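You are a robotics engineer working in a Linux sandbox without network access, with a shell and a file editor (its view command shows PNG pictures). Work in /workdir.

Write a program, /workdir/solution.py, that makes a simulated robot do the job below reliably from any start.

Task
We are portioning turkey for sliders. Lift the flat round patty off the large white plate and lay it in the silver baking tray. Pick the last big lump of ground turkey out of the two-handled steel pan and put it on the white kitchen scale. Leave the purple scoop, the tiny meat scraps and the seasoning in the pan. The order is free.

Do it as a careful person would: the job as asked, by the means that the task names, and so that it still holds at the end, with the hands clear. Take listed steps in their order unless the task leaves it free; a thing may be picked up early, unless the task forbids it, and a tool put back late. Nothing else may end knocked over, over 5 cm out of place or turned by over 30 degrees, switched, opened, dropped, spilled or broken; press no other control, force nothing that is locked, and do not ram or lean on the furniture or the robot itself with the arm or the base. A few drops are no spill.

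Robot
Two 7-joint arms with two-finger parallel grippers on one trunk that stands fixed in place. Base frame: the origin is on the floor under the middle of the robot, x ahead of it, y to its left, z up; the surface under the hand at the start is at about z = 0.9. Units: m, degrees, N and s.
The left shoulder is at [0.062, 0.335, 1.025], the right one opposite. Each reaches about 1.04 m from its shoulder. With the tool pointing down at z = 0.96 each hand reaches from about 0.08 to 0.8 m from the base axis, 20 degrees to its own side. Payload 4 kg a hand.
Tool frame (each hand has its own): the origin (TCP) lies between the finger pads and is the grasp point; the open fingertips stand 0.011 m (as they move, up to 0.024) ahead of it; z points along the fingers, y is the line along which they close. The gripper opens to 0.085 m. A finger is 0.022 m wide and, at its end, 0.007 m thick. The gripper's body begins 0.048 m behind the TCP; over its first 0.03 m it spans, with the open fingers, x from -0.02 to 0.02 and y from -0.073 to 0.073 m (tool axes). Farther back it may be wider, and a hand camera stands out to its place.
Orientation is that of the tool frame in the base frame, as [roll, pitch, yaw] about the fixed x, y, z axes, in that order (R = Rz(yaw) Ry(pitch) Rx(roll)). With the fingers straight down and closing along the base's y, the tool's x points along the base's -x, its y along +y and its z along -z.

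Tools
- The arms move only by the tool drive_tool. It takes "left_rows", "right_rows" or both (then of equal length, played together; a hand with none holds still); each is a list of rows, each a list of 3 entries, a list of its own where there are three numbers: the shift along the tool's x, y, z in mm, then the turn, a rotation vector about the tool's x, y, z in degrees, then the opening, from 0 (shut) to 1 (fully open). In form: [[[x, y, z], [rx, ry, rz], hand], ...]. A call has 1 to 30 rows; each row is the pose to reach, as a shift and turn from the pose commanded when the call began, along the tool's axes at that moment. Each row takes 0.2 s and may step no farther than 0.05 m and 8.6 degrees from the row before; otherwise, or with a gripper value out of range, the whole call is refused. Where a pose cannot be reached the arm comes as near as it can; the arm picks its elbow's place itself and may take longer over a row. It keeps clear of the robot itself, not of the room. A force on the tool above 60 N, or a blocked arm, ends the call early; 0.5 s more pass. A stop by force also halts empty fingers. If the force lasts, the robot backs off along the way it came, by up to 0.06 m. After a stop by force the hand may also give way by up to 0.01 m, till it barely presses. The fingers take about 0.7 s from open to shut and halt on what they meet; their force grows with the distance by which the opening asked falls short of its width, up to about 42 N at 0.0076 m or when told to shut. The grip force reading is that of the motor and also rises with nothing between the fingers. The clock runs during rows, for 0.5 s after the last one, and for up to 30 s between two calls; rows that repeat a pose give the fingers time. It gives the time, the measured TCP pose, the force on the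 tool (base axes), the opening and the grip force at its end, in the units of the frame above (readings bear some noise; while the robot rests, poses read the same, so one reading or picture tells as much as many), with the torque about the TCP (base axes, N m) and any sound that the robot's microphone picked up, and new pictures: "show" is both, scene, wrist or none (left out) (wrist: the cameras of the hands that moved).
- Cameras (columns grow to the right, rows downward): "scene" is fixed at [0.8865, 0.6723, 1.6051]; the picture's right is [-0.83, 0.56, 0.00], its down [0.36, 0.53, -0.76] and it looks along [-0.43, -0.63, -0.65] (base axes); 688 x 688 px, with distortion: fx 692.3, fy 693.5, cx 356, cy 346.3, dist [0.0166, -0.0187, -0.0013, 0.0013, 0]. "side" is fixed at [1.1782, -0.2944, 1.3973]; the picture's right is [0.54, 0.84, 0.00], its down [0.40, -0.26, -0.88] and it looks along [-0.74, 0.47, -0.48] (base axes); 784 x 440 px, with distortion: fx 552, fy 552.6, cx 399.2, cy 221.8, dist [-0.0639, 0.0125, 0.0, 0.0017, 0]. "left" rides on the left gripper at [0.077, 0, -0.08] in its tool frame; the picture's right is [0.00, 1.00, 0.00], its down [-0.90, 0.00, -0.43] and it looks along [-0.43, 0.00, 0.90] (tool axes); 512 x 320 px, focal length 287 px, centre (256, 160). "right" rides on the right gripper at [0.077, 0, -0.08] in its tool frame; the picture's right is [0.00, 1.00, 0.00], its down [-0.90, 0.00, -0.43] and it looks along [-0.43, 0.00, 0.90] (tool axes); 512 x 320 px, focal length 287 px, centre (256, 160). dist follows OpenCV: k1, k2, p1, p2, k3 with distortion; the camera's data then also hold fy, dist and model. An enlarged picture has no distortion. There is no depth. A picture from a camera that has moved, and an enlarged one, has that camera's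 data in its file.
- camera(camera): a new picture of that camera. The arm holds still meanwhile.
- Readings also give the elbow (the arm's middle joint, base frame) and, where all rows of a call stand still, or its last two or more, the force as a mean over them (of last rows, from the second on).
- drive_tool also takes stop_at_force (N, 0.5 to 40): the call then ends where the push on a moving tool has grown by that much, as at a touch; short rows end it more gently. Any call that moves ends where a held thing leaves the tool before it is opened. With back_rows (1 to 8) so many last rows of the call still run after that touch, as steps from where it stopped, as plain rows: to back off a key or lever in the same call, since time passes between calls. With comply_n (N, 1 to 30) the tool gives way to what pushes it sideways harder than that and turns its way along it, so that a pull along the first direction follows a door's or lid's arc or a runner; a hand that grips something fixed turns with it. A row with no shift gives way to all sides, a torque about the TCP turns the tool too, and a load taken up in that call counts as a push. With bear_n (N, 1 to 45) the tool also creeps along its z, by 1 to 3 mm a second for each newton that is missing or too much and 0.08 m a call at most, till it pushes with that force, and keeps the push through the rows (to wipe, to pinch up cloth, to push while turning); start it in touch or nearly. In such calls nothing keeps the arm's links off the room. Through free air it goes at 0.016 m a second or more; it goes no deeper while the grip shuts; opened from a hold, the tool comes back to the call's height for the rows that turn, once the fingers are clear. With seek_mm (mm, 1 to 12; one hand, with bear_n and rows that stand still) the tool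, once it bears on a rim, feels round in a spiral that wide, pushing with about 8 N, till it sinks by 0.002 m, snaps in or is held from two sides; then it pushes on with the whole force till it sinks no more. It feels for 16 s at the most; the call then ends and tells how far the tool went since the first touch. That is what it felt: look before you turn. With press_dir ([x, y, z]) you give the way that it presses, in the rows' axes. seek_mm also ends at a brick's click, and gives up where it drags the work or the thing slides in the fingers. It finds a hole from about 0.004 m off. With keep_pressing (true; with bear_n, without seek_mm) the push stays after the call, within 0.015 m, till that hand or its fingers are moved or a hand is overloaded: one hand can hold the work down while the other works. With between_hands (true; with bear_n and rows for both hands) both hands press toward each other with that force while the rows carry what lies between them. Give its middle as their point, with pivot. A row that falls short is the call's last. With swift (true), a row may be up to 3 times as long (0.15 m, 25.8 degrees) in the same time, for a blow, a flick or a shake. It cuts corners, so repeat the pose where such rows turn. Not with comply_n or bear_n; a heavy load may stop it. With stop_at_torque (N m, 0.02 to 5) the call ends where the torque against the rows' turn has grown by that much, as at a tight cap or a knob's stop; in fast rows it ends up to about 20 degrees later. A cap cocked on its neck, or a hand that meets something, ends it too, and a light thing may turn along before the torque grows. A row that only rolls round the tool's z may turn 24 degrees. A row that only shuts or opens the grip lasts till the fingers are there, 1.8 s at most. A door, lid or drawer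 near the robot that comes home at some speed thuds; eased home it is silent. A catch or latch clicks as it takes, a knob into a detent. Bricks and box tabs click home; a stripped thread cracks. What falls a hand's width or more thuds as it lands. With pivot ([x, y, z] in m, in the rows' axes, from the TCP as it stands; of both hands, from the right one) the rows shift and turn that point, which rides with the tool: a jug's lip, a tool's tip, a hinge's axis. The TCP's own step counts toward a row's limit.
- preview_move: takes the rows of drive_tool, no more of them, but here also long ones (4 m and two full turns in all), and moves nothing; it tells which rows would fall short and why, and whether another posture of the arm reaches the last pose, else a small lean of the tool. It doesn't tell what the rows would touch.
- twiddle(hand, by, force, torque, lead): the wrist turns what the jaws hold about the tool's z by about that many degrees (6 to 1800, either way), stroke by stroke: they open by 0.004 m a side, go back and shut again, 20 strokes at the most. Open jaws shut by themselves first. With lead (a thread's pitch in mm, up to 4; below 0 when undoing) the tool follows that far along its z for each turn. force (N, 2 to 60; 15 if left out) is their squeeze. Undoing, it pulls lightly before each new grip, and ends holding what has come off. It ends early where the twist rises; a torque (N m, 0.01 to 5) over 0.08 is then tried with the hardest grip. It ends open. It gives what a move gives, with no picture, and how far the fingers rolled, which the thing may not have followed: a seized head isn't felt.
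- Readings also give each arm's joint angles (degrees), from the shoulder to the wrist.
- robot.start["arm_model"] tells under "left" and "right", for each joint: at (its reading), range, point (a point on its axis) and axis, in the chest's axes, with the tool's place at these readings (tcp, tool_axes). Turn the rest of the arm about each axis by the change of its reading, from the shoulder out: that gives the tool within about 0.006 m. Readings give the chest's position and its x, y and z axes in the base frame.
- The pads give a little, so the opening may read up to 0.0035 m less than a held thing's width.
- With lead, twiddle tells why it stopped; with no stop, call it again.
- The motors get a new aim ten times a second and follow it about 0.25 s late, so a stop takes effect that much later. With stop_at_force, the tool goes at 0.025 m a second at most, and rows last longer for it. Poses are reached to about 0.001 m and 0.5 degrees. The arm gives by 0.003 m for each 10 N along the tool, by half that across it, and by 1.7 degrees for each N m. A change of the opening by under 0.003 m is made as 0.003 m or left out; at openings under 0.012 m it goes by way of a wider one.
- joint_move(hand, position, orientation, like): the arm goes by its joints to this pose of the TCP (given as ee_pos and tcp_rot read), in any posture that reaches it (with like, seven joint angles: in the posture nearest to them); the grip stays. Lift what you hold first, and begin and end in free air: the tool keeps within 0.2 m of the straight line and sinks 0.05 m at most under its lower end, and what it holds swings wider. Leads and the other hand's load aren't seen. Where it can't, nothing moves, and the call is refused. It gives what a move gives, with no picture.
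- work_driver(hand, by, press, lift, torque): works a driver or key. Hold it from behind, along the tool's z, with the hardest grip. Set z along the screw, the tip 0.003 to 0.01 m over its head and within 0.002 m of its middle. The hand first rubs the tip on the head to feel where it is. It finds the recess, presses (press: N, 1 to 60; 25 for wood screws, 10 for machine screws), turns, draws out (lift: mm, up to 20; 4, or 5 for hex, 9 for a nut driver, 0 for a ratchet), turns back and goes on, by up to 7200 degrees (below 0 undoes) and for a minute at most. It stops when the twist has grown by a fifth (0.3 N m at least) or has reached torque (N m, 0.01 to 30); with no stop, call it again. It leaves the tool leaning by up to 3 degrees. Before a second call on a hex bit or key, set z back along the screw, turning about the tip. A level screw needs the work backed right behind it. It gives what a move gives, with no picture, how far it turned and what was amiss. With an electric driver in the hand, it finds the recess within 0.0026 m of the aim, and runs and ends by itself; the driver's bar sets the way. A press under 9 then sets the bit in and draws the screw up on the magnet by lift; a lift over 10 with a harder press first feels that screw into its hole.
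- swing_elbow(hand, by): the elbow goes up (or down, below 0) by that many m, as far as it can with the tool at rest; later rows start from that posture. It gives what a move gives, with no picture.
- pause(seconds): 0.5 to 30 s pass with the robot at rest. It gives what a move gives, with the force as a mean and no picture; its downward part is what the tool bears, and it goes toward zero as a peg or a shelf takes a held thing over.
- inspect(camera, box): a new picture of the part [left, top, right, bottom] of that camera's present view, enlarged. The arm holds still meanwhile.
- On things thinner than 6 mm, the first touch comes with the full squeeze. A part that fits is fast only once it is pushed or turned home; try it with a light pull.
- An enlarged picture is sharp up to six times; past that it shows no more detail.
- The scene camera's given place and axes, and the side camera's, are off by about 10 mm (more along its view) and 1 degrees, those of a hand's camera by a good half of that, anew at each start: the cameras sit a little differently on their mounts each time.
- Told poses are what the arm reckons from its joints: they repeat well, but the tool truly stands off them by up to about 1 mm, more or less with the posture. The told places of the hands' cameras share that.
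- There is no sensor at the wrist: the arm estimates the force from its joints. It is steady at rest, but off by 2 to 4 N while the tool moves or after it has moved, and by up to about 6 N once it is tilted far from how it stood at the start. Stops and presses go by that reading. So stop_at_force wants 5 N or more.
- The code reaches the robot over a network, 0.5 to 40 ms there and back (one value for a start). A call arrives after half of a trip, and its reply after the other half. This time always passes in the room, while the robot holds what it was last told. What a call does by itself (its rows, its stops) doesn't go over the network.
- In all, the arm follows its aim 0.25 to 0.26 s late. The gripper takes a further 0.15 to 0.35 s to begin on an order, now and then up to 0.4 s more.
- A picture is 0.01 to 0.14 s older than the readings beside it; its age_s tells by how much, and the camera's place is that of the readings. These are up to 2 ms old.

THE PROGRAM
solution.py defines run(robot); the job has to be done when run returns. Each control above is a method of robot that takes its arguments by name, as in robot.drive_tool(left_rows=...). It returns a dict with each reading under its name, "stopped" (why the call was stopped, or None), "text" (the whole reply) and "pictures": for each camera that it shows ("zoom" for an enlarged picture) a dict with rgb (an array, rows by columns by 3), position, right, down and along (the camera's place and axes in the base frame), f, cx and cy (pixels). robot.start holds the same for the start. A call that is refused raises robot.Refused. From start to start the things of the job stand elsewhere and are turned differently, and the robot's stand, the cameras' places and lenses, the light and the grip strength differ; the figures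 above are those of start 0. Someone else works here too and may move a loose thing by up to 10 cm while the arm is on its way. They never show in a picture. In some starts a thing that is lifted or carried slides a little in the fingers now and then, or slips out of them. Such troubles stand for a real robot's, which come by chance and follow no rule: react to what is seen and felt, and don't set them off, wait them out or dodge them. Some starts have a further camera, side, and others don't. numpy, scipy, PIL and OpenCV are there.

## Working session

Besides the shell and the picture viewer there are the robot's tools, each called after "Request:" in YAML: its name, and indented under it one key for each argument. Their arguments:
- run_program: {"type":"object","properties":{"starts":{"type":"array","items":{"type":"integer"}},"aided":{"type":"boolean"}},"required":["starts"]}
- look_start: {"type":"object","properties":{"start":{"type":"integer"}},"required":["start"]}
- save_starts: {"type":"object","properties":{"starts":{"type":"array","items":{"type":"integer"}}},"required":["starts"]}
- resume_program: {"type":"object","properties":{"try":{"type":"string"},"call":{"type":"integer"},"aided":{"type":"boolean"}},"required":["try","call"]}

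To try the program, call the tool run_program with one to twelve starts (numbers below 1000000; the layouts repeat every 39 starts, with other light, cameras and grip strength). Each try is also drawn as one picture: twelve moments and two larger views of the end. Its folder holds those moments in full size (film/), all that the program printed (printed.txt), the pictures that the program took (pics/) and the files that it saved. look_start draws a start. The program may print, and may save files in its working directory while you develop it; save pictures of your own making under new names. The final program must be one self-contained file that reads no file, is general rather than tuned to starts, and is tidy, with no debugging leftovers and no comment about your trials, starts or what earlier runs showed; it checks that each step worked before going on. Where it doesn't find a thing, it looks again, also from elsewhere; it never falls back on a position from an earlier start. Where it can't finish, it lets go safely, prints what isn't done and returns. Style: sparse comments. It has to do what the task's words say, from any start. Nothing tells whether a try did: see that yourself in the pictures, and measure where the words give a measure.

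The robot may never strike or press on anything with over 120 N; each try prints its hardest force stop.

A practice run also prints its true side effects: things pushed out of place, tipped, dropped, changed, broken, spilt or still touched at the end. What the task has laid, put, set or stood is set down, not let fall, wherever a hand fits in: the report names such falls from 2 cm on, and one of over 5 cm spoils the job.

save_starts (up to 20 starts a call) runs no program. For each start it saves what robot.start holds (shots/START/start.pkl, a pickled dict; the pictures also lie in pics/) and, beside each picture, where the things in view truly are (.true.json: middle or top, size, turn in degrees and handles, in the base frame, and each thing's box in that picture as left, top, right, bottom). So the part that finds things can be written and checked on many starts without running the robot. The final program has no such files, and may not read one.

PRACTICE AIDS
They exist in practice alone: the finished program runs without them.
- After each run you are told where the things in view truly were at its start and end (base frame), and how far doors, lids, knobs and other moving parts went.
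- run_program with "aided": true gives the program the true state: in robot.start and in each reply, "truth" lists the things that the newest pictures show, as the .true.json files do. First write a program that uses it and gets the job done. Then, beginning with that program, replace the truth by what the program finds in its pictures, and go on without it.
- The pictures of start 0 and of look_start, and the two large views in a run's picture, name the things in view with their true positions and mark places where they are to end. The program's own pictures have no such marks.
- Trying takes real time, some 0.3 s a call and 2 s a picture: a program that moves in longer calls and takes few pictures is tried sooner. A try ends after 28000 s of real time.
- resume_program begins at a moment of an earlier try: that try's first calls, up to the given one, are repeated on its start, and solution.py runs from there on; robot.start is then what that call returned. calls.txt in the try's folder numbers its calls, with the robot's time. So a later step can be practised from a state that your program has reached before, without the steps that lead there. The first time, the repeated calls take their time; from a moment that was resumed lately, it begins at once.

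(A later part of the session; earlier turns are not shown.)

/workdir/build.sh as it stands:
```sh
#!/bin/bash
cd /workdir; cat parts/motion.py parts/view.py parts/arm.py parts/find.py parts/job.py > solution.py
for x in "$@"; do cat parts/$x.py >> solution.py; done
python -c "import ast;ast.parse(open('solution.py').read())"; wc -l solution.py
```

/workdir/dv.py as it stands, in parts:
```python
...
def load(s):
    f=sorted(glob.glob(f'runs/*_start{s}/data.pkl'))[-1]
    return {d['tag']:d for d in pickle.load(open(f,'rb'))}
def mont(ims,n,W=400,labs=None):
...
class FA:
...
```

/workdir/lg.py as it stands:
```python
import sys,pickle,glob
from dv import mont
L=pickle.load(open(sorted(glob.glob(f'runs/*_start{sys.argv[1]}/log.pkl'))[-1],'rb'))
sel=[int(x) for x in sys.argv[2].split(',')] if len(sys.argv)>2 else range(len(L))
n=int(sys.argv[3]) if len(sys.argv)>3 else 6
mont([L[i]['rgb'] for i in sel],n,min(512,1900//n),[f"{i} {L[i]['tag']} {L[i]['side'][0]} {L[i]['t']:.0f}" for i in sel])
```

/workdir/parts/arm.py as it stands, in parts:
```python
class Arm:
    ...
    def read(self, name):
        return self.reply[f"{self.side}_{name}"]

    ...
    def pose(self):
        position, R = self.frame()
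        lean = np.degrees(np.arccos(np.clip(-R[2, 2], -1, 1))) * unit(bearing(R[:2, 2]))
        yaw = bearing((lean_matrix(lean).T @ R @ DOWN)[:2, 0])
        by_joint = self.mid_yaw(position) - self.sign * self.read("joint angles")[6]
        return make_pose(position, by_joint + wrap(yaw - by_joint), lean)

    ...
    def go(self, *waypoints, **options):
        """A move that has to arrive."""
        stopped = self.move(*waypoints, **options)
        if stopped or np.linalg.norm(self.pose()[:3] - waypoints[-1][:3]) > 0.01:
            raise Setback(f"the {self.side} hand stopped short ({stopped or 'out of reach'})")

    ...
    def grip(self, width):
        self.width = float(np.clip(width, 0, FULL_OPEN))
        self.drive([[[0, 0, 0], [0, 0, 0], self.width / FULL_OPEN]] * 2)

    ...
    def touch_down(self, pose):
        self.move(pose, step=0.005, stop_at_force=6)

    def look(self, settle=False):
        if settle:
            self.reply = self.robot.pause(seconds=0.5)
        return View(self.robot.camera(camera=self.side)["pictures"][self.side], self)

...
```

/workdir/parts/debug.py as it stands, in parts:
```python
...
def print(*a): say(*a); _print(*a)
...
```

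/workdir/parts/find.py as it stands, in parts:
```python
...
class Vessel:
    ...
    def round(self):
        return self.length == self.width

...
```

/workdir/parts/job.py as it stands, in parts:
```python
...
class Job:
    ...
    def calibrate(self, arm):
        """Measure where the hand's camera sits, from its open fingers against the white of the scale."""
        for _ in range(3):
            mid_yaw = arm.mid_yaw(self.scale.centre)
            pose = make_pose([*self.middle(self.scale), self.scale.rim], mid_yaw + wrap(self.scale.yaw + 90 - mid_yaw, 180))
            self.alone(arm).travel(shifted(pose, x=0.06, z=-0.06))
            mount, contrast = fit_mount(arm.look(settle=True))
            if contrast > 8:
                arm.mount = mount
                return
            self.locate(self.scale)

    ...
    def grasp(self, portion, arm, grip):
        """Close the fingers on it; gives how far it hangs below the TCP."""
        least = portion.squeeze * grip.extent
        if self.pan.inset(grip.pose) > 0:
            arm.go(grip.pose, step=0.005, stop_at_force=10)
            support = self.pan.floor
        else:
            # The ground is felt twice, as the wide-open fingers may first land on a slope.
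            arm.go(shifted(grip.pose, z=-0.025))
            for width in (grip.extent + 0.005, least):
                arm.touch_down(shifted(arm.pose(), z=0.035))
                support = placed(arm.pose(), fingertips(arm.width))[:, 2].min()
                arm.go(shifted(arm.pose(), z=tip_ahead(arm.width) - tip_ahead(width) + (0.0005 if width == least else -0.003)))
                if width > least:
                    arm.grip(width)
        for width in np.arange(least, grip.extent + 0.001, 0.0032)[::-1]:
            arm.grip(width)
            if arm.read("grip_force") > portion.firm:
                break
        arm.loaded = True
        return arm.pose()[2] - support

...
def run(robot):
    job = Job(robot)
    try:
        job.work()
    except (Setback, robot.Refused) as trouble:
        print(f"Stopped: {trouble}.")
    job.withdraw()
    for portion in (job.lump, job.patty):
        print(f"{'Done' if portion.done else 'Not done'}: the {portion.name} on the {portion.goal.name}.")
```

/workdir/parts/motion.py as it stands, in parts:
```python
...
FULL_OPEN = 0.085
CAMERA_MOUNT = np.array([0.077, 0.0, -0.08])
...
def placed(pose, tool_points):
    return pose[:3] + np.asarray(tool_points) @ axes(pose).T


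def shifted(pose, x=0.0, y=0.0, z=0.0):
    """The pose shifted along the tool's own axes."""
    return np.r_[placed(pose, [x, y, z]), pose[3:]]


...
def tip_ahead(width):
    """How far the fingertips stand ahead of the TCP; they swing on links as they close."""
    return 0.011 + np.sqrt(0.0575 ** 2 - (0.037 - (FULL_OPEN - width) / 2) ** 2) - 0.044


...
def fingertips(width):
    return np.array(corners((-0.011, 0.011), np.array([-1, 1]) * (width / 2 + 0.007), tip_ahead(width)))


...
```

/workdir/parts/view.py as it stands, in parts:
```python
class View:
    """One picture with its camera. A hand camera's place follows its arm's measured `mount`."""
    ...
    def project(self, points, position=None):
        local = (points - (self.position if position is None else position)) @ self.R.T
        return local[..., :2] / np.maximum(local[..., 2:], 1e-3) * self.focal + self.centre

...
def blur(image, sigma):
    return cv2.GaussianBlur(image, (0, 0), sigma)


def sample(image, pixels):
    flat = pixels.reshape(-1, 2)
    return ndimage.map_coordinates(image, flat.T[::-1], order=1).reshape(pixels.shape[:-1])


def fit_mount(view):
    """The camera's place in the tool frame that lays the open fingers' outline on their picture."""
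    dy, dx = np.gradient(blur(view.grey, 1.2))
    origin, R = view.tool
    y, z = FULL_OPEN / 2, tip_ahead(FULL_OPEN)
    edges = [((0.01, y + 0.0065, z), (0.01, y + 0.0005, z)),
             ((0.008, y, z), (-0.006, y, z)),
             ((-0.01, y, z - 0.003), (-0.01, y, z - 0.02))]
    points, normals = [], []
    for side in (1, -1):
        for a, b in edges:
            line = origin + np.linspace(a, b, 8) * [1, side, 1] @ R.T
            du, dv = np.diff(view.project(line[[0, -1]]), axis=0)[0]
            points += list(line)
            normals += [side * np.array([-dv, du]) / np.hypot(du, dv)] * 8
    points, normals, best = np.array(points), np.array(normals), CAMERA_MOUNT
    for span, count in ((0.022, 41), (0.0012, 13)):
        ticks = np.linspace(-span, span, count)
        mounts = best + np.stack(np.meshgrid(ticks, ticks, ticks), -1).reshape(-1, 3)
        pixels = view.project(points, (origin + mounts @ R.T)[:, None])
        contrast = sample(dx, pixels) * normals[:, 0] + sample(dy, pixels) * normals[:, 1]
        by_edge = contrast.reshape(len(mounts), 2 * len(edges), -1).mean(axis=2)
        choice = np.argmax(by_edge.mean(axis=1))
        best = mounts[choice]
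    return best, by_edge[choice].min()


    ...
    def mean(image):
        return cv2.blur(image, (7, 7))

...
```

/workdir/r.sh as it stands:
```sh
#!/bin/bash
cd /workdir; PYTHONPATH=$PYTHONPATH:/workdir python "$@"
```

View /tmp/m1.png

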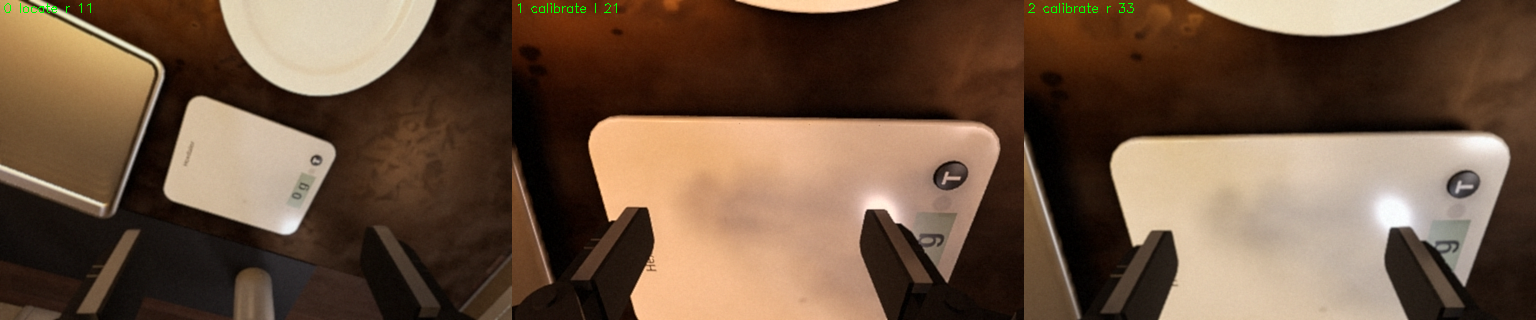

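View /tmp/m.png

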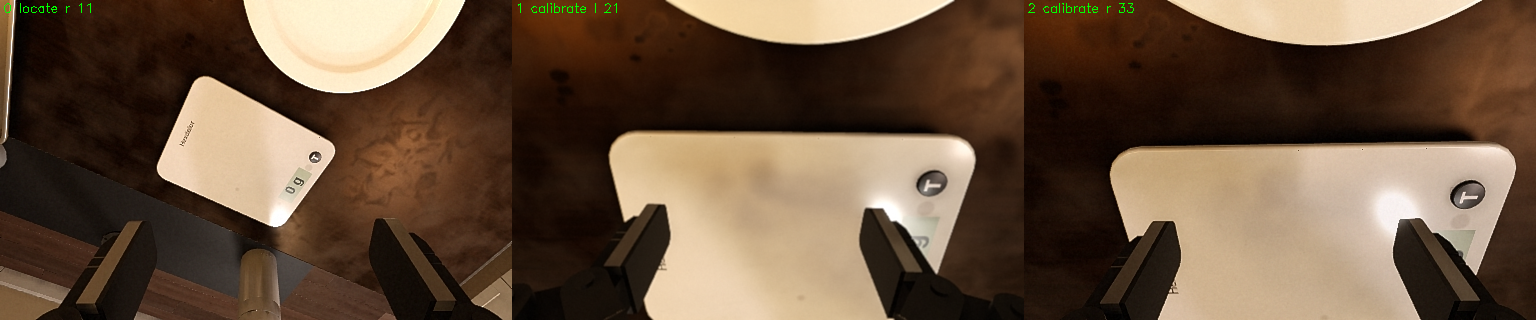

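```bash
cd /workdir && cat > cal2.py <<'EOF'
import sys,pickle,glob
from dv import *
def mk(e):
    a=FA(); a.f=e['tool']; 
    v=View(dict(rgb=e['rgb'],position=[0,0,0],right=e['R'][0],down=e['R'][1],along=e['R'][2],f=e['focal'][0],cx=e['centre'][0]+.5,cy=e['centre'][1]+.5),a)
    return v
if __name__=='__main__':
  ims=[];labs=[]
  for s in sys.argv[1:]:
    L=pickle.load(open(sorted(glob.glob(f'runs/*_start{s}/log.pkl'))[-1],'rb'))
    for e in L:
        if e['tag']!='calibrate': continue
        v=mk(e); m,c=fit_mount(v); v.arm.mount=m
        dy, dx = np.gradient(blur(v.grey, 1.2))
        origin,R=v.tool
        y, z = FULL_OPEN / 2, tip_ahead(FULL_OPEN)
        edges = [((0.01, y + 0.0065, z), (0.01, y + 0.0005, z)),((0.008, y, z), (-0.006, y, z)),((-0.01, y, z - 0.003), (-0.01, y, z - 0.02))]
        im=cv2.resize(v.rgb,None,fx=4,fy=4,interpolation=cv2.INTER_CUBIC); out=[]
        for side in (1,-1):
            for a,b in edges:
                line = origin + np.linspace(a, b, 8) * [1, side, 1] @ R.T
                px=v.project(line); du,dv=px[-1]-px[0]; n=side*np.array([-dv,du])/np.hypot(du,dv)
                out.append([round(float(((sample(dx,px+k*n)*n[0]+sample(dy,px+k*n)*n[1]).mean()))) for k in (-2,0,2)])
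                for p in px: cv2.circle(im,tuple(int(q) for q in (p+.5)*4),2,(0,255,0),-1)
        print(s,e['side'],np.round((m-CAMERA_MOUNT)*1000,1),round(c,1),out)
        ims.append(np.hstack([im[760:1280,300:750],im[760:1280,1350:1800]])); labs.append(f"{s} {e['side']}")
  mont(ims,2,800,labs)
EOF
./r.sh cal2.py 205 28
```

```text
205 left [-2.2  4.4 -1.7] 25.6 [[47, 26, 2], [18, 40, 13], [9, 32, 17], [9, 35, 25], [7, 38, 32], [32, 36, 4]]
205 right [ 4.4 -0.7  1.8] 8.1 [[18, 43, 27], [7, 32, 32], [30, 29, 6], [33, 8, 0], [26, 38, 13], [14, 38, 25]]
28 left [  3.2   1.5 -11. ] 16.0 [[47, 16, -1], [19, 35, 11], [9, 34, 22], [4, 28, 38], [10, 41, 30], [42, 25, 5]]
28 right [-0.4 -2.6  2.9] 8.2 [[16, 45, 23], [8, 44, 35], [30, 43, 5], [37, 8, 0], [23, 40, 7], [11, 42, 15]]
```

View /tmp/m.png

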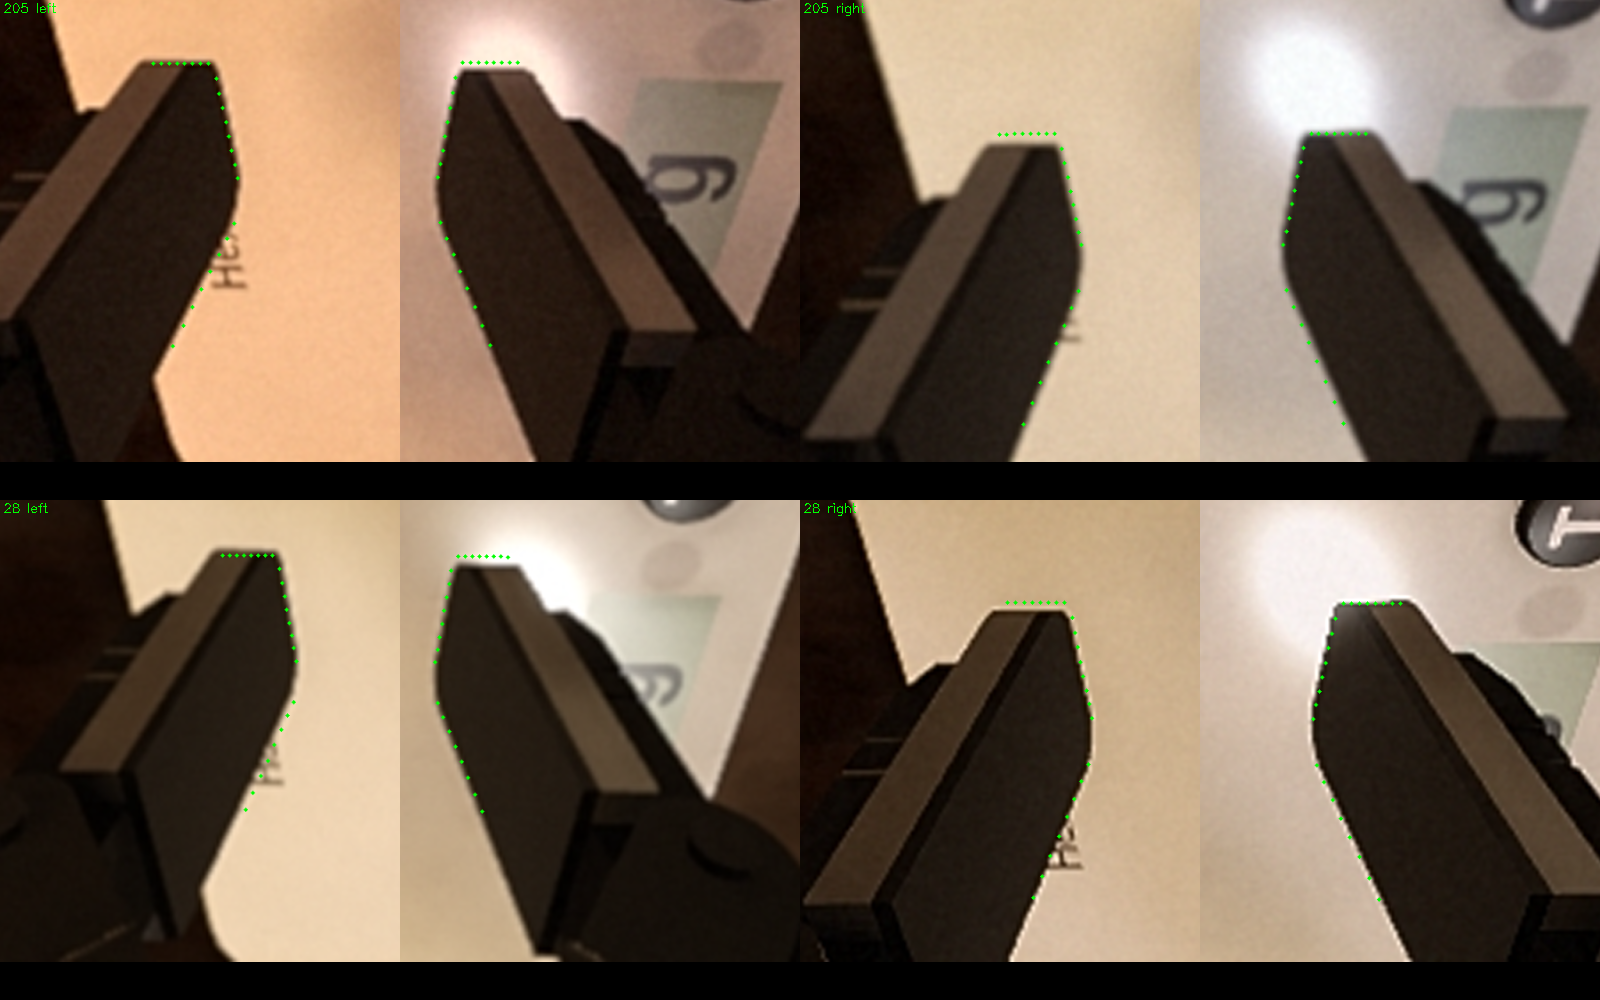

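```bash
cd /workdir && python - <<'EOF'
import re
def sub(f,a,b):
    s=open(f).read(); assert s.count(a)==1,(f,a,s.count(a)); open(f,'w').write(s.replace(a,b))
sub('parts/view.py','return best, by_edge[choice].min()','return best, np.median(by_edge[choice])')
sub('parts/job.py','if contrast > 8:','if contrast > 14:')
sub('parts/job.py','''            for width in (grip.extent + 0.005, least):
                arm.touch_down(shifted(arm.pose(), z=0.035))
                support = placed(arm.pose(), fingertips(arm.width))[:, 2].min()
                arm.go(shifted(arm.pose(), z=tip_ahead(arm.width) - tip_ahead(width) + (0.0005 if width == least else -0.003)))
                if width > least:
                    arm.grip(width)
''','''            arm.feel_ground(grip.extent + 0.005, gap=0.003)
            arm.grip(grip.extent + 0.005)
            support = arm.feel_ground(least, gap=-0.0005)
''')
sub('parts/arm.py','''    def look(self, settle=False):''','''    def feel_ground(self, width, gap):
        """Touch the ground and give its level; rise so that the fingers, once at `width`, end `gap` above it."""
        self.touch_down(shifted(self.pose(), z=0.035))
        level = placed(self.pose(), fingertips(self.width))[:, 2].min()
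        self.go(shifted(self.pose(), z=tip_ahead(self.width) - tip_ahead(width) - gap))
        return level

    def look(self, settle=False):''')
sub('parts/job.py','''        print(f"{'Done' if portion.done else 'Not done'}: the {portion.name} on the {portion.goal.name}.")''',
'''        print(f"{'Done' if portion.done else 'Not done'}: {portion.name} to the {portion.goal.name}.")''')
EOF
./build.sh debug
```

```text
831 solution.py
```

Request:
run_program:
  starts: [301,312,323,334,345,356,367,378,389,400,411,422]

```text
start 301: the program ran to its end; ended at 175 s after 130 calls; force stops 0; side effects: none; picture: runs/014_start301/film.png
truly, at the start (base frame, m): turkey patty middle [0.695, -0.102, 0.915]; baking tray middle [0.35, 0.384, 0.909], turned 95.0 degrees; ground turkey lump middle [0.783, 0.197, 0.936]; kitchen scale pan top [0.38, -0.112, 0.918], turned 0.0 degrees; kitchen scale middle [0.38, -0.13, 0.909], turned 0.0 degrees; kitchen scale tare button middle [0.435, -0.216, 0.919], slid to -0.0 (shut 0.0, open 0.002); white patty plate middle [0.64, -0.134, 0.912], turned -90.0 degrees; purple portion scoop middle [0.654, 0.127, 0.984], turned 45.0 degrees; ground turkey scrap middle [0.665, 0.256, 0.935]; parsley leaf middle [0.722, 0.124, 0.92], turned -90.0 degrees; ground turkey scrap middle [0.694, 0.263, 0.923]; steel mixing pan middle [0.751, 0.2, 0.969], turned -90.0 degrees
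truly, at the end (base frame, m): turkey patty middle [0.353, 0.316, 0.913]; baking tray middle [0.35, 0.384, 0.909], turned 95.0 degrees; ground turkey lump middle [0.381, -0.11, 0.936]; kitchen scale pan top [0.38, -0.112, 0.918], turned 0.0 degrees
truly, parts that move: kitchen scale tare button slides from 0 (shut) to 2 (open) mm: -0 at the start, -0 to -0 on the way, -0 at the end
Done: lump to the scale.
Done: patty to the tray.

start 312: the program ran to its end; ended at 169 s after 130 calls; force stops 0; side effects: none; picture: runs/014_start312/film.png
truly, at the start (base frame, m): turkey patty middle [0.745, -0.102, 0.915]; baking tray middle [0.441, 0.227, 0.909], turned -89.0 degrees; ground turkey lump middle [0.833, 0.197, 0.936]; kitchen scale pan top [0.43, -0.112, 0.918], turned 0.0 degrees; kitchen scale middle [0.43, -0.13, 0.909], turned 0.0 degrees; kitchen scale tare button middle [0.485, -0.216, 0.919], slid to -0.0 (shut 0.0, open 0.002); white patty plate middle [0.69, -0.134, 0.912], turned -90.0 degrees
truly, at the end (base frame, m): turkey patty middle [0.442, 0.162, 0.913]; baking tray middle [0.441, 0.227, 0.909], turned -89.0 degrees; ground turkey lump middle [0.439, -0.117, 0.935]; kitchen scale pan top [0.43, -0.112, 0.918], turned 0.0 degrees
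truly, parts that move: kitchen scale tare button slides from 0 (shut) to 2 (open) mm: -0 at the start, -0 to -0 on the way, -0 at the end
Done: lump to the scale.
Done: patty to the tray.

start 323: the program ran to its end; ended at 167 s after 129 calls; force stops 0; side effects: none; picture: runs/014_start323/film.png
truly, at the start (base frame, m): turkey patty middle [0.695, -0.102, 0.915]; baking tray middle [0.376, 0.305, 0.909], turned 83.0 degrees; ground turkey lump middle [0.783, 0.198, 0.936]; kitchen scale pan top [0.38, -0.112, 0.918], turned 0.0 degrees; kitchen scale tare button middle [0.435, -0.216, 0.919], slid to -0.0 (shut 0.0, open 0.002); kitchen scale middle [0.38, -0.13, 0.909], turned 0.0 degrees; white patty plate middle [0.64, -0.133, 0.912], turned -90.0 degrees; purple portion scoop middle [0.654, 0.127, 0.984], turned 45.0 degrees; ground turkey scrap middle [0.665, 0.256, 0.935]; parsley leaf middle [0.682, 0.231, 0.92], turned -90.0 degrees; ground turkey scrap middle [0.694, 0.263, 0.923]; onion bit middle [0.704, 0.15, 0.921], turned -90.0 degrees; parsley leaf middle [0.702, 0.129, 0.92], turned -90.0 degrees; steel mixing pan middle [0.751, 0.2, 0.969], turned -90.0 degrees; parsley leaf middle [0.711, 0.132, 0.92], turned -90.0 degrees; parsley leaf middle [0.732, 0.288, 0.92], turned -90.0 degrees
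truly, at the end (base frame, m): turkey patty middle [0.37, 0.243, 0.913]; baking tray middle [0.376, 0.305, 0.909], turned 83.0 degrees; ground turkey lump middle [0.385, -0.111, 0.935]; kitchen scale pan top [0.38, -0.112, 0.918], turned 0.0 degrees
truly, parts that move: kitchen scale tare button slides from 0 (shut) to 2 (open) mm: -0 at the start, -0 to -0 on the way, -0 at the end
Done: lump to the scale.
Done: patty to the tray.

start 334: the program ran to its end; ended at 174 s after 132 calls; force stops 0; side effects: none; picture: runs/014_start334/film.png
truly, at the start (base frame, m): turkey patty middle [0.695, -0.102, 0.915]; baking tray middle [0.386, 0.251, 0.909], turned 90.0 degrees; ground turkey lump middle [0.783, 0.197, 0.936]; kitchen scale pan top [0.38, -0.112, 0.918], turned 0.0 degrees; kitchen scale middle [0.38, -0.13, 0.909], turned 0.0 degrees; purple portion scoop middle [0.654, 0.127, 0.984], turned 45.0 degrees; kitchen scale tare button middle [0.435, -0.216, 0.919], slid to -0.0 (shut 0.0, open 0.002); ground turkey scrap middle [0.665, 0.256, 0.935]; ground turkey scrap middle [0.694, 0.263, 0.923]; steel mixing pan middle [0.751, 0.2, 0.969], turned -90.0 degrees; parsley leaf middle [0.722, 0.124, 0.92], turned -90.0 degrees; parsley leaf middle [0.732, 0.287, 0.92], turned -90.0 degrees; white patty plate middle [0.64, -0.134, 0.912], turned -90.0 degrees; bamboo chopping board middle [0.756, 0.221, 0.908], turned -90.0 degrees; parsley leaf middle [0.809, 0.206, 0.92], turned -90.0 degrees
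truly, at the end (base frame, m): turkey patty middle [0.422, 0.147, 0.913]; baking tray middle [0.386, 0.251, 0.909], turned 90.0 degrees; ground turkey lump middle [0.382, -0.114, 0.935]; kitchen scale pan top [0.38, -0.112, 0.918], turned 0.0 degrees
truly, parts that move: kitchen scale tare button slides from 0 (shut) to 2 (open) mm: -0 at the start, -0 to -0 on the way, -0 at the end
Done: lump to the scale.
Done: patty to the tray.

start 345: the program ran to its end; ended at 166 s after 127 calls; force stops 0; side effects: none; picture: runs/014_start345/film.png
truly, at the start (base frame, m): turkey patty middle [0.695, -0.102, 0.915]; baking tray middle [0.365, 0.259, 0.909], turned 97.0 degrees; ground turkey lump middle [0.783, 0.197, 0.936]; kitchen scale pan top [0.38, -0.112, 0.918], turned 0.0 degrees; kitchen scale middle [0.38, -0.13, 0.909], turned 0.0 degrees; kitchen scale tare button middle [0.435, -0.216, 0.919], slid to -0.0 (shut 0.0, open 0.002); purple portion scoop middle [0.654, 0.127, 0.984], turned 45.0 degrees; ground turkey scrap middle [0.665, 0.256, 0.935]; ground turkey scrap middle [0.694, 0.263, 0.923]; white patty plate middle [0.64, -0.134, 0.912], turned -90.0 degrees; steel mixing pan middle [0.751, 0.2, 0.969], turned -90.0 degrees; parsley leaf middle [0.722, 0.124, 0.92], turned -90.0 degrees; parsley leaf middle [0.732, 0.287, 0.92], turned -90.0 degrees; bamboo chopping board middle [0.756, 0.221, 0.908], turned -90.0 degrees
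truly, at the end (base frame, m): turkey patty middle [0.374, 0.19, 0.913]; baking tray middle [0.365, 0.259, 0.909], turned 97.0 degrees; ground turkey lump middle [0.391, -0.11, 0.935]; kitchen scale pan top [0.38, -0.112, 0.918], turned 0.0 degrees
truly, parts that move: kitchen scale tare button slides from 0 (shut) to 2 (open) mm: -0 at the start, -0 to -0 on the way, -0 at the end
Done: lump to the scale.
Done: patty to the tray.

start 356: the program ran to its end; ended at 173 s after 130 calls; force stops 0; side effects: none; picture: runs/014_start356/film.png
truly, at the start (base frame, m): turkey patty middle [0.745, -0.102, 0.915]; baking tray middle [0.396, 0.237, 0.909], turned -87.0 degrees; ground turkey lump middle [0.833, 0.197, 0.936]; kitchen scale pan top [0.43, -0.112, 0.918], turned 0.0 degrees; kitchen scale middle [0.43, -0.13, 0.909], turned 0.0 degrees; kitchen scale tare button middle [0.485, -0.216, 0.919], slid to -0.0 (shut 0.0, open 0.002); purple portion scoop middle [0.704, 0.127, 0.984], turned 45.0 degrees; white patty plate middle [0.69, -0.134, 0.912], turned -90.0 degrees
truly, at the end (base frame, m): turkey patty middle [0.403, 0.174, 0.913]; baking tray middle [0.396, 0.237, 0.909], turned -87.0 degrees; ground turkey lump middle [0.447, -0.111, 0.935]; kitchen scale pan top [0.43, -0.112, 0.918], turned 0.0 degrees
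truly, parts that move: kitchen scale tare button slides from 0 (shut) to 2 (open) mm: -0 at the start, -0 to -0 on the way, -0 at the end; dial turns from 0 (shut) to 355 (open) degrees: 0 at the start, 0 to 0 on the way, 0 at the end
Done: lump to the scale.
Done: patty to the tray.

start 367: the program ran to its end; ended at 168 s after 128 calls; force stops 0; side effects: none; picture: runs/014_start367/film.png
truly, at the start (base frame, m): turkey patty middle [0.695, -0.152, 0.915]; baking tray middle [0.397, 0.195, 0.909], turned 95.0 degrees; ground turkey lump middle [0.783, 0.147, 0.936]; kitchen scale pan top [0.38, -0.162, 0.918], turned 0.0 degrees; kitchen scale tare button middle [0.435, -0.266, 0.919], slid to -0.0 (shut 0.0, open 0.002); kitchen scale middle [0.38, -0.18, 0.909], turned 0.0 degrees; purple portion scoop middle [0.654, 0.077, 0.984], turned 45.0 degrees; white patty plate middle [0.64, -0.184, 0.912], turned -90.0 degrees; ground turkey scrap middle [0.665, 0.206, 0.935]; parsley leaf middle [0.682, 0.181, 0.92], turned -90.0 degrees; ground turkey scrap middle [0.694, 0.213, 0.923]; onion bit middle [0.704, 0.1, 0.921], turned -90.0 degrees; parsley leaf middle [0.702, 0.078, 0.92], turned -90.0 degrees; parsley leaf middle [0.732, 0.237, 0.92], turned -90.0 degrees; steel mixing pan middle [0.751, 0.15, 0.969], turned -90.0 degrees; parsley leaf middle [0.711, 0.081, 0.92], turned -90.0 degrees
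truly, at the end (base frame, m): turkey patty middle [0.414, 0.118, 0.913]; baking tray middle [0.397, 0.195, 0.909], turned 95.0 degrees; ground turkey lump middle [0.382, -0.161, 0.935]; kitchen scale pan top [0.38, -0.162, 0.918], turned 0.0 degrees
truly, parts that move: kitchen scale tare button slides from 0 (shut) to 2 (open) mm: -0 at the start, -0 to -0 on the way, -0 at the end
Done: lump to the scale.
Done: patty to the tray.

start 378: the program ran to its end; ended at 177 s after 129 calls; force stops 0; side effects: none; picture: runs/014_start378/film.png
truly, at the start (base frame, m): turkey patty middle [0.645, -0.152, 0.915]; baking tray middle [0.357, 0.244, 0.909], turned -90.0 degrees; ground turkey lump middle [0.733, 0.147, 0.936]; kitchen scale pan top [0.33, -0.162, 0.918], turned 0.0 degrees; kitchen scale middle [0.33, -0.18, 0.909], turned 0.0 degrees; kitchen scale tare button middle [0.385, -0.266, 0.919], slid to -0.0 (shut 0.0, open 0.002); purple portion scoop middle [0.604, 0.077, 0.984], turned 45.0 degrees; white patty plate middle [0.59, -0.184, 0.912], turned -90.0 degrees; ground turkey scrap middle [0.615, 0.206, 0.935]; ground turkey scrap middle [0.644, 0.213, 0.923]; parsley leaf middle [0.672, 0.074, 0.92], turned -90.0 degrees; steel mixing pan middle [0.701, 0.15, 0.969], turned -90.0 degrees
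truly, at the end (base frame, m): turkey patty middle [0.364, 0.168, 0.913]; baking tray middle [0.357, 0.244, 0.909], turned -90.0 degrees; ground turkey lump middle [0.325, -0.168, 0.936]; kitchen scale pan top [0.33, -0.162, 0.918], turned 0.0 degrees; slider bun middle [0.63, 0.675, 0.922]; kitchen scale tare button middle [0.385, -0.266, 0.919], slid to -0.0 (shut 0.0, open 0.002)
truly, parts that move: kitchen scale tare button slides from 0 (shut) to 2 (open) mm: -0 at the start, -0 to -0 on the way, -0 at the end; induction plate heat dial turns from 210 (shut) to 0 (open) degrees: 210 at the start, 210 to 210 on the way, 210 at the end
Done: lump to the scale.
Done: patty to the tray.

start 389: the program ran to its end; ended at 164 s after 127 calls; force stops 0; side effects: none; picture: runs/014_start389/film.png
truly, at the start (base frame, m): turkey patty middle [0.695, -0.102, 0.915]; baking tray middle [0.375, 0.26, 0.909], turned 80.0 degrees; ground turkey lump middle [0.783, 0.198, 0.936]; kitchen scale pan top [0.38, -0.112, 0.918], turned 0.0 degrees; kitchen scale middle [0.38, -0.13, 0.909], turned 0.0 degrees; kitchen scale tare button middle [0.435, -0.216, 0.919], slid to -0.0 (shut 0.0, open 0.002); white patty plate middle [0.64, -0.133, 0.912], turned -90.0 degrees; purple portion scoop middle [0.654, 0.127, 0.984], turned 45.0 degrees; parsley leaf middle [0.722, 0.124, 0.92], turned -90.0 degrees; ground turkey scrap middle [0.665, 0.256, 0.935]
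truly, at the end (base frame, m): turkey patty middle [0.373, 0.157, 0.914]; baking tray middle [0.375, 0.26, 0.909], turned 80.0 degrees; ground turkey lump middle [0.384, -0.113, 0.935]; kitchen scale pan top [0.38, -0.112, 0.918], turned 0.0 degrees
truly, parts that move: kitchen scale tare button slides from 0 (shut) to 2 (open) mm: -0 at the start, -0 to -0 on the way, -0 at the end
Done: lump to the scale.
Done: patty to the tray.

start 400: the program ran to its end; ended at 176 s after 129 calls; force stops 0; side effects: none; picture: runs/014_start400/film.png
truly, at the start (base frame, m): turkey patty middle [0.745, -0.152, 0.915]; baking tray middle [0.425, 0.174, 0.909], turned -96.0 degrees; ground turkey lump middle [0.833, 0.147, 0.936]; kitchen scale pan top [0.43, -0.162, 0.918], turned 0.0 degrees; kitchen scale middle [0.43, -0.18, 0.909], turned 0.0 degrees; kitchen scale tare button middle [0.485, -0.266, 0.919], slid to -0.0 (shut 0.0, open 0.002); purple portion scoop middle [0.704, 0.077, 0.984], turned 45.0 degrees; white patty plate middle [0.69, -0.184, 0.912], turned -90.0 degrees
truly, at the end (base frame, m): turkey patty middle [0.422, 0.111, 0.913]; baking tray middle [0.425, 0.174, 0.909], turned -96.0 degrees; ground turkey lump middle [0.435, -0.162, 0.934]; kitchen scale pan top [0.43, -0.162, 0.918], turned 0.0 degrees
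truly, parts that move: kitchen scale tare button slides from 0 (shut) to 2 (open) mm: -0 at the start, -0 to -0 on the way, -0 at the end; dial turns from 0 (shut) to 355 (open) degrees: 0 at the start, 0 to 0 on the way, 0 at the end
Done: lump to the scale.
Done: patty to the tray.

start 411: the program ran to its end; ended at 170 s after 128 calls; force stops 0; side effects: none; picture: runs/014_start411/film.png
truly, at the start (base frame, m): turkey patty middle [0.745, -0.152, 0.915]; baking tray middle [0.461, 0.167, 0.909], turned -91.0 degrees; ground turkey lump middle [0.833, 0.147, 0.936]; kitchen scale pan top [0.43, -0.162, 0.918], turned 0.0 degrees; kitchen scale middle [0.43, -0.18, 0.909], turned 0.0 degrees; kitchen scale tare button middle [0.485, -0.266, 0.919], slid to -0.0 (shut 0.0, open 0.002); purple portion scoop middle [0.704, 0.077, 0.984], turned 45.0 degrees
truly, at the end (base frame, m): turkey patty middle [0.458, 0.1, 0.913]; baking tray middle [0.461, 0.167, 0.909], turned -91.0 degrees; ground turkey lump middle [0.434, -0.169, 0.935]; kitchen scale pan top [0.43, -0.162, 0.918], turned 0.0 degrees
truly, parts that move: kitchen scale tare button slides from 0 (shut) to 2 (open) mm: -0 at the start, -0 to -0 on the way, -0 at the end
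Done: lump to the scale.
Done: patty to the tray.

start 422: the program ran to its end; ended at 199 s after 164 calls; force stops 0; side effects: none; picture: runs/014_start422/film.png
truly, at the start (base frame, m): turkey patty middle [0.695, -0.152, 0.915]; baking tray middle [0.372, 0.302, 0.909], turned 89.0 degrees; ground turkey lump middle [0.783, 0.147, 0.936]; kitchen scale pan top [0.38, -0.162, 0.918], turned 0.0 degrees; kitchen scale middle [0.38, -0.18, 0.909], turned 0.0 degrees; kitchen scale tare button middle [0.435, -0.266, 0.919], slid to -0.0 (shut 0.0, open 0.002); white patty plate middle [0.64, -0.184, 0.912], turned -90.0 degrees; purple portion scoop middle [0.654, 0.077, 0.984], turned 45.0 degrees; parsley leaf middle [0.722, 0.074, 0.92], turned -90.0 degrees; ground turkey scrap middle [0.665, 0.206, 0.935]; steel mixing pan middle [0.751, 0.15, 0.969], turned -90.0 degrees
truly, at the end (base frame, m): turkey patty middle [0.37, 0.236, 0.914]; baking tray middle [0.372, 0.302, 0.909], turned 89.0 degrees; ground turkey lump middle [0.385, -0.162, 0.936]; kitchen scale pan top [0.38, -0.162, 0.918], turned 0.0 degrees
truly, parts that move: kitchen scale tare button slides from 0 (shut) to 2 (open) mm: -0 at the start, -0 to -0 on the way, -0 at the end
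Setback: the right hand stopped short (stopped in row 1 (right hand): the held thing left the tool; the commanded pose is now the measured one).
Done: lump to the scale.
Done: patty to the tray.
```

```bash
cd /workdir && for s in 334 389; do echo == $s; grep -E "tray|mount" runs/014_start$s/log.txt; done; echo == 422; sed -n '/plan patty/,$p' runs/014_start422/log.txt | cut -c1-200; grep -h mount runs/014*/log.txt | awk '{print $NF}' | sort -n | tr '\n' ' '
```

```text
== 334
  20.9   mount left [-5, 2, 12] 30.1
  32.3   mount right [11, 4, -7] 42.6
  37.7   match tray scene span 0.5 [424, 210] -90.0 0.93 0.82
  46.2   match tray left span 0.22 [379, 261] -90.0 0.92 0.89
  46.2 located tray [379, 261] -90.0 None
 137.0   match tray right span 0.14 [322, 396] -72.0 0.12 0.00
 137.0   match tray scene span 0.14 [424, 210] -90.0 0.85 0.50
 137.0   match tray scene span 0.01 [370, 270] -93.0 0.07 0.02
 138.5   match tray right span 0.14 [442, 309] -111.0 0.16 0.00
 138.5   match tray scene span 0.14 [424, 210] -90.0 0.85 0.56
 138.5   match tray scene span 0.01 [424, 210] -90.0 0.85 0.56
 157.2   match tray left span 0.14 [379, 258] -90.0 0.67 0.31
 157.2   match tray scene span 0.14 [424, 210] -90.0 0.92 0.76
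 157.2   match tray scene span 0.01 [424, 210] -90.0 0.92 0.76
 173.6 Done: patty to the tray.
== 389
  20.5   mount left [1, 0, 4] 38.3
  31.5   mount right [2, -3, -3] 41.1
  36.6   match tray scene span 0.5 [364, 282] 78.0 0.88 0.80
  43.9   match tray left span 0.22 [370, 258] 81.0 0.93 0.89
  43.9 located tray [370, 258] 81.0 None
 129.8   match tray right span 0.14 [424, 333] 75.0 0.11 0.00
 129.8   match tray scene span 0.14 [382, 240] 78.0 0.81 0.58
 129.8   match tray scene span 0.01 [370, 258] 78.0 0.73 0.61
 147.6   match tray left span 0.14 [370, 276] 81.0 0.67 0.51
 147.6   match tray scene span 0.14 [370, 258] 78.0 0.85 0.80
 147.6   match tray scene span 0.01 [370, 258] 78.0 0.85 0.80
 163.8 Done: patty to the tray.
== 422
 104.7 plan patty [695, -151, 920] [-153.    0.    0.] [59, 81, 24]
 106.7   share close_in 1.0 force 0.1
 112.0   pieces [([698, -150], [62, 61, 925], 117)]
 112.0 plan patty [696, -150, 920] [-153.    0.    0.] [61, 83, 22]
 114.0   share close_in 1.0 force 0.0
 116.9   moved right [696, -151, 920] aim z 909 stopped in row 8 (right hand): the force on the tool changed
 120.1   moved right [695, -150, 924] aim z 893 stopped in row 3 (right hand): the force on the tool changed
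 128.8 grasp [695, -150, 929] hang 22 w 0.044 0.3
 129.9   moved right [696, -151, 965] aim z 965 stopped in row 1 (right hand): the held thing left the tool;
 129.9 Setback: the right hand stopped short (stopped in row 1 (right hand): the held thing left the tool; the commanded pose is now the measured one).
 129.9   share sees_meat_held 0.27 force 0.1
 139.0   match plate right span 0.14 [643, -180] 0.0 0.83 0.53
 139.0   match plate scene span 0.14 [640, -180] 0.0 0.75 0.44
 139.0   match plate right span 0.01 [643, -180] 0.0 0.83 0.53
 139.0   pieces [([721, -39], [225, 23, 919], 87), ([701, -155], [65, 43, 926], 114)]
 139.0 plan patty [700, -156, 924] [-156.    0.    0.] [43, 65, 24]
 140.3   share close_in 1.0 force 0.1
 145.7   pieces [([704, -155], [67, 44, 929], 114)]
 145.7 plan patty [702, -156, 925] [-156.    0.    0.] [44, 66, 24]
 147.5   share close_in 1.0 force 0.1
 150.5   moved right [702, -156, 924] aim z 916 stopped in row 8 (right hand): the force on the tool changed
 153.6   moved right [702, -156, 928] aim z 896 stopped in row 3 (right hand): the force on the tool changed
 161.3 grasp [702, -156, 930] hang 24 w 0.0308 2.5
 162.0   share sees_meat_held 1.0 force 1.8
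 165.4   share sees_meat_held 1.0 force 0.7
 165.4   match tray right span 0.14 [352, 411] 90.0 0.14 0.00
 165.4   match tray scene span 0.14 [373, 297] 90.0 0.79 0.61
 165.4   match tray scene span 0.01 [373, 297] 90.0 0.79 0.61
 167.1   moved right [371, 239, 928] aim z 926 
 183.7   match tray left span 0.14 [373, 297] 87.0 0.53 0.00
 183.7   match tray scene span 0.14 [373, 297] 90.0 0.86 0.79
 183.7   match tray scene span 0.01 [373, 297] 90.0 0.86 0.79
 183.7   pieces [([373, 240], [76, 36, 925], 159)]
 195.1   match scale right span 0.14 [382, -177] 90.0 0.98 0.97
 195.1   match scale scene span 0.14 [379, -174] 90.0 0.97 0.96
 195.1   match scale right span 0.01 [382, -177] 90.0 0.98 0.97
 195.1   pieces [([386, -159], [60, 30, 959], 174)]
 198.8 Done: lump to the scale.
 198.8 Done: patty to the tray.
30.1 32.2 34.0 34.1 34.6 35.6 35.8 36.4 37.3 38.0 38.3 39.3 39.4 39.9 40.1 40.5 41.0 41.1 42.6 42.9 43.5 43.6 45.7 47.2 
```

```bash
cd /workdir; sed -n '/plan patty/,$p' runs/014_start389/log.txt | cut -c1-170; echo; for f in runs/014*/log.txt runs/013*/log.txt; do echo $f $(sed -n '/plan patty/,$p' $f | grep -E "grasp|sees_meat" | awk '{$1="";print}' | tr '\n' ';' | cut -c1-170); done; ./r.sh lg.py 389 18,19,20,21,22,23 3; cp /tmp/m.png /tmp/m1.png; ./r.sh lg.py 422 19,20,21,22,23,24,25,26,27,28,29,30 4
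```

```text
 102.3 plan patty [695, -100, 920] [-147.    0.    0.] [58, 80, 19]
 104.0   share close_in 1.0 force 0.0
 109.3   pieces [([697, -100], [62, 59, 923], 96)]
 109.3 plan patty [695, -101, 920] [-149.    0.    0.] [60, 82, 20]
 111.0   share close_in 1.0 force 0.0
 114.1   moved right [697, -101, 922] aim z 911 stopped in row 8 (right hand): the force on the tool changed
 117.3   moved right [696, -100, 924] aim z 892 stopped in row 3 (right hand): the force on the tool changed
 125.3 grasp [696, -101, 929] hang 23 w 0.0411 1.7
 126.0   share sees_meat_held 1.0 force 1.0
 129.8   share sees_meat_held 0.97 force 0.8
 129.8   match tray right span 0.14 [424, 333] 75.0 0.11 0.00
 129.8   match tray scene span 0.14 [382, 240] 78.0 0.81 0.58
 129.8   match tray scene span 0.01 [370, 258] 78.0 0.73 0.61
 131.5   moved right [362, 197, 926] aim z 925 
 147.6   match tray left span 0.14 [370, 276] 81.0 0.67 0.51
 147.6   match tray scene span 0.14 [370, 258] 78.0 0.85 0.80
 147.6   match tray scene span 0.01 [370, 258] 78.0 0.85 0.80
 147.6   pieces [([377, 161], [72, 48, 925], 150)]
 159.7   match scale right span 0.14 [382, -132] 90.0 0.98 0.97
 159.7   match scale scene span 0.14 [382, -135] 90.0 0.96 0.91
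 159.7   match scale right span 0.01 [382, -132] 90.0 0.98 0.97
 159.7   pieces [([370, 126], [44, 22, 925], 90), ([387, -111], [56, 30, 958], 174)]
 163.8 Done: lump to the scale.
 163.8 Done: patty to the tray.

runs/014_start301/log.txt grasp [694, -101, 929] hang 23 w 0.0436 1.2; share sees_meat_held 1.0 force 1.0; share sees_meat_held 1.0 force 1.0;
runs/014_start312/log.txt grasp [743, -101, 930] hang 24 w 0.0428 1.4; share sees_meat_held 1.0 force 0.8; share sees_meat_held 1.0 force 0.5;
runs/014_start323/log.txt grasp [694, -99, 929] hang 23 w 0.0421 1.9; share sees_meat_held 1.0 force 1.0; share sees_meat_held 1.0 force 1.1;
runs/014_start334/log.txt grasp [696, -98, 928] hang 22 w 0.043 1.3; share sees_meat_held 1.0 force 1.0; share sees_meat_held 1.0 force 0.4; share sees_meat_held 1.0 force 0.2;
runs/014_start345/log.txt grasp [699, -99, 929] hang 22 w 0.0432 1.3; share sees_meat_held 1.0 force 1.1; share sees_meat_held 1.0 force 0.6;
runs/014_start356/log.txt grasp [744, -100, 930] hang 23 w 0.044 1.6; share sees_meat_held 1.0 force 1.1; share sees_meat_held 1.0 force 0.7;
runs/014_start367/log.txt grasp [696, -150, 929] hang 23 w 0.0437 2.2; share sees_meat_held 1.0 force 0.8; share sees_meat_held 1.0 force 0.9;
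runs/014_start378/log.txt grasp [645, -151, 929] hang 22 w 0.0411 1.8; share sees_meat_held 0.9 force 1.2; share sees_meat_held 0.83 force 0.3;
runs/014_start389/log.txt grasp [696, -101, 929] hang 23 w 0.0411 1.7; share sees_meat_held 1.0 force 1.0; share sees_meat_held 0.97 force 0.8;
runs/014_start400/log.txt grasp [745, -152, 930] hang 24 w 0.0431 1.0; share sees_meat_held 0.97 force 0.8; share sees_meat_held 0.93 force 0.8;
runs/014_start411/log.txt grasp [745, -153, 930] hang 23 w 0.0416 0.9; share sees_meat_held 1.0 force 0.8; share sees_meat_held 1.0 force 1.0;
runs/014_start422/log.txt grasp [695, -150, 929] hang 22 w 0.044 0.3; share sees_meat_held 0.27 force 0.1; grasp [702, -156, 930] hang 24 w 0.0308 2.5; share sees_meat_held 1.0 force 1.8; share s
runs/013_start104/log.txt grasp [743, -152, 930] hang 23 w 0.0428 0.9; share sees_meat_held 1.0 force 0.8; share sees_meat_held 1.0 force 0.7;
runs/013_start205/log.txt grasp [743, -150, 930] hang 23 w 0.0439 1.7; share sees_meat_held 1.0 force 0.6; share sees_meat_held 1.0 force 1.2;
runs/013_start28/log.txt grasp [696, -101, 929] hang 22 w 0.042 1.5; share sees_meat_held 1.0 force 1.4; share sees_meat_held 1.0 force 1.0;
runs/013_start95/log.txt grasp [644, -200, 929] hang 23 w 0.0424 1.5; share sees_meat_held 1.0 force 0.9; share sees_meat_held 0.93 force 1.0;
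```

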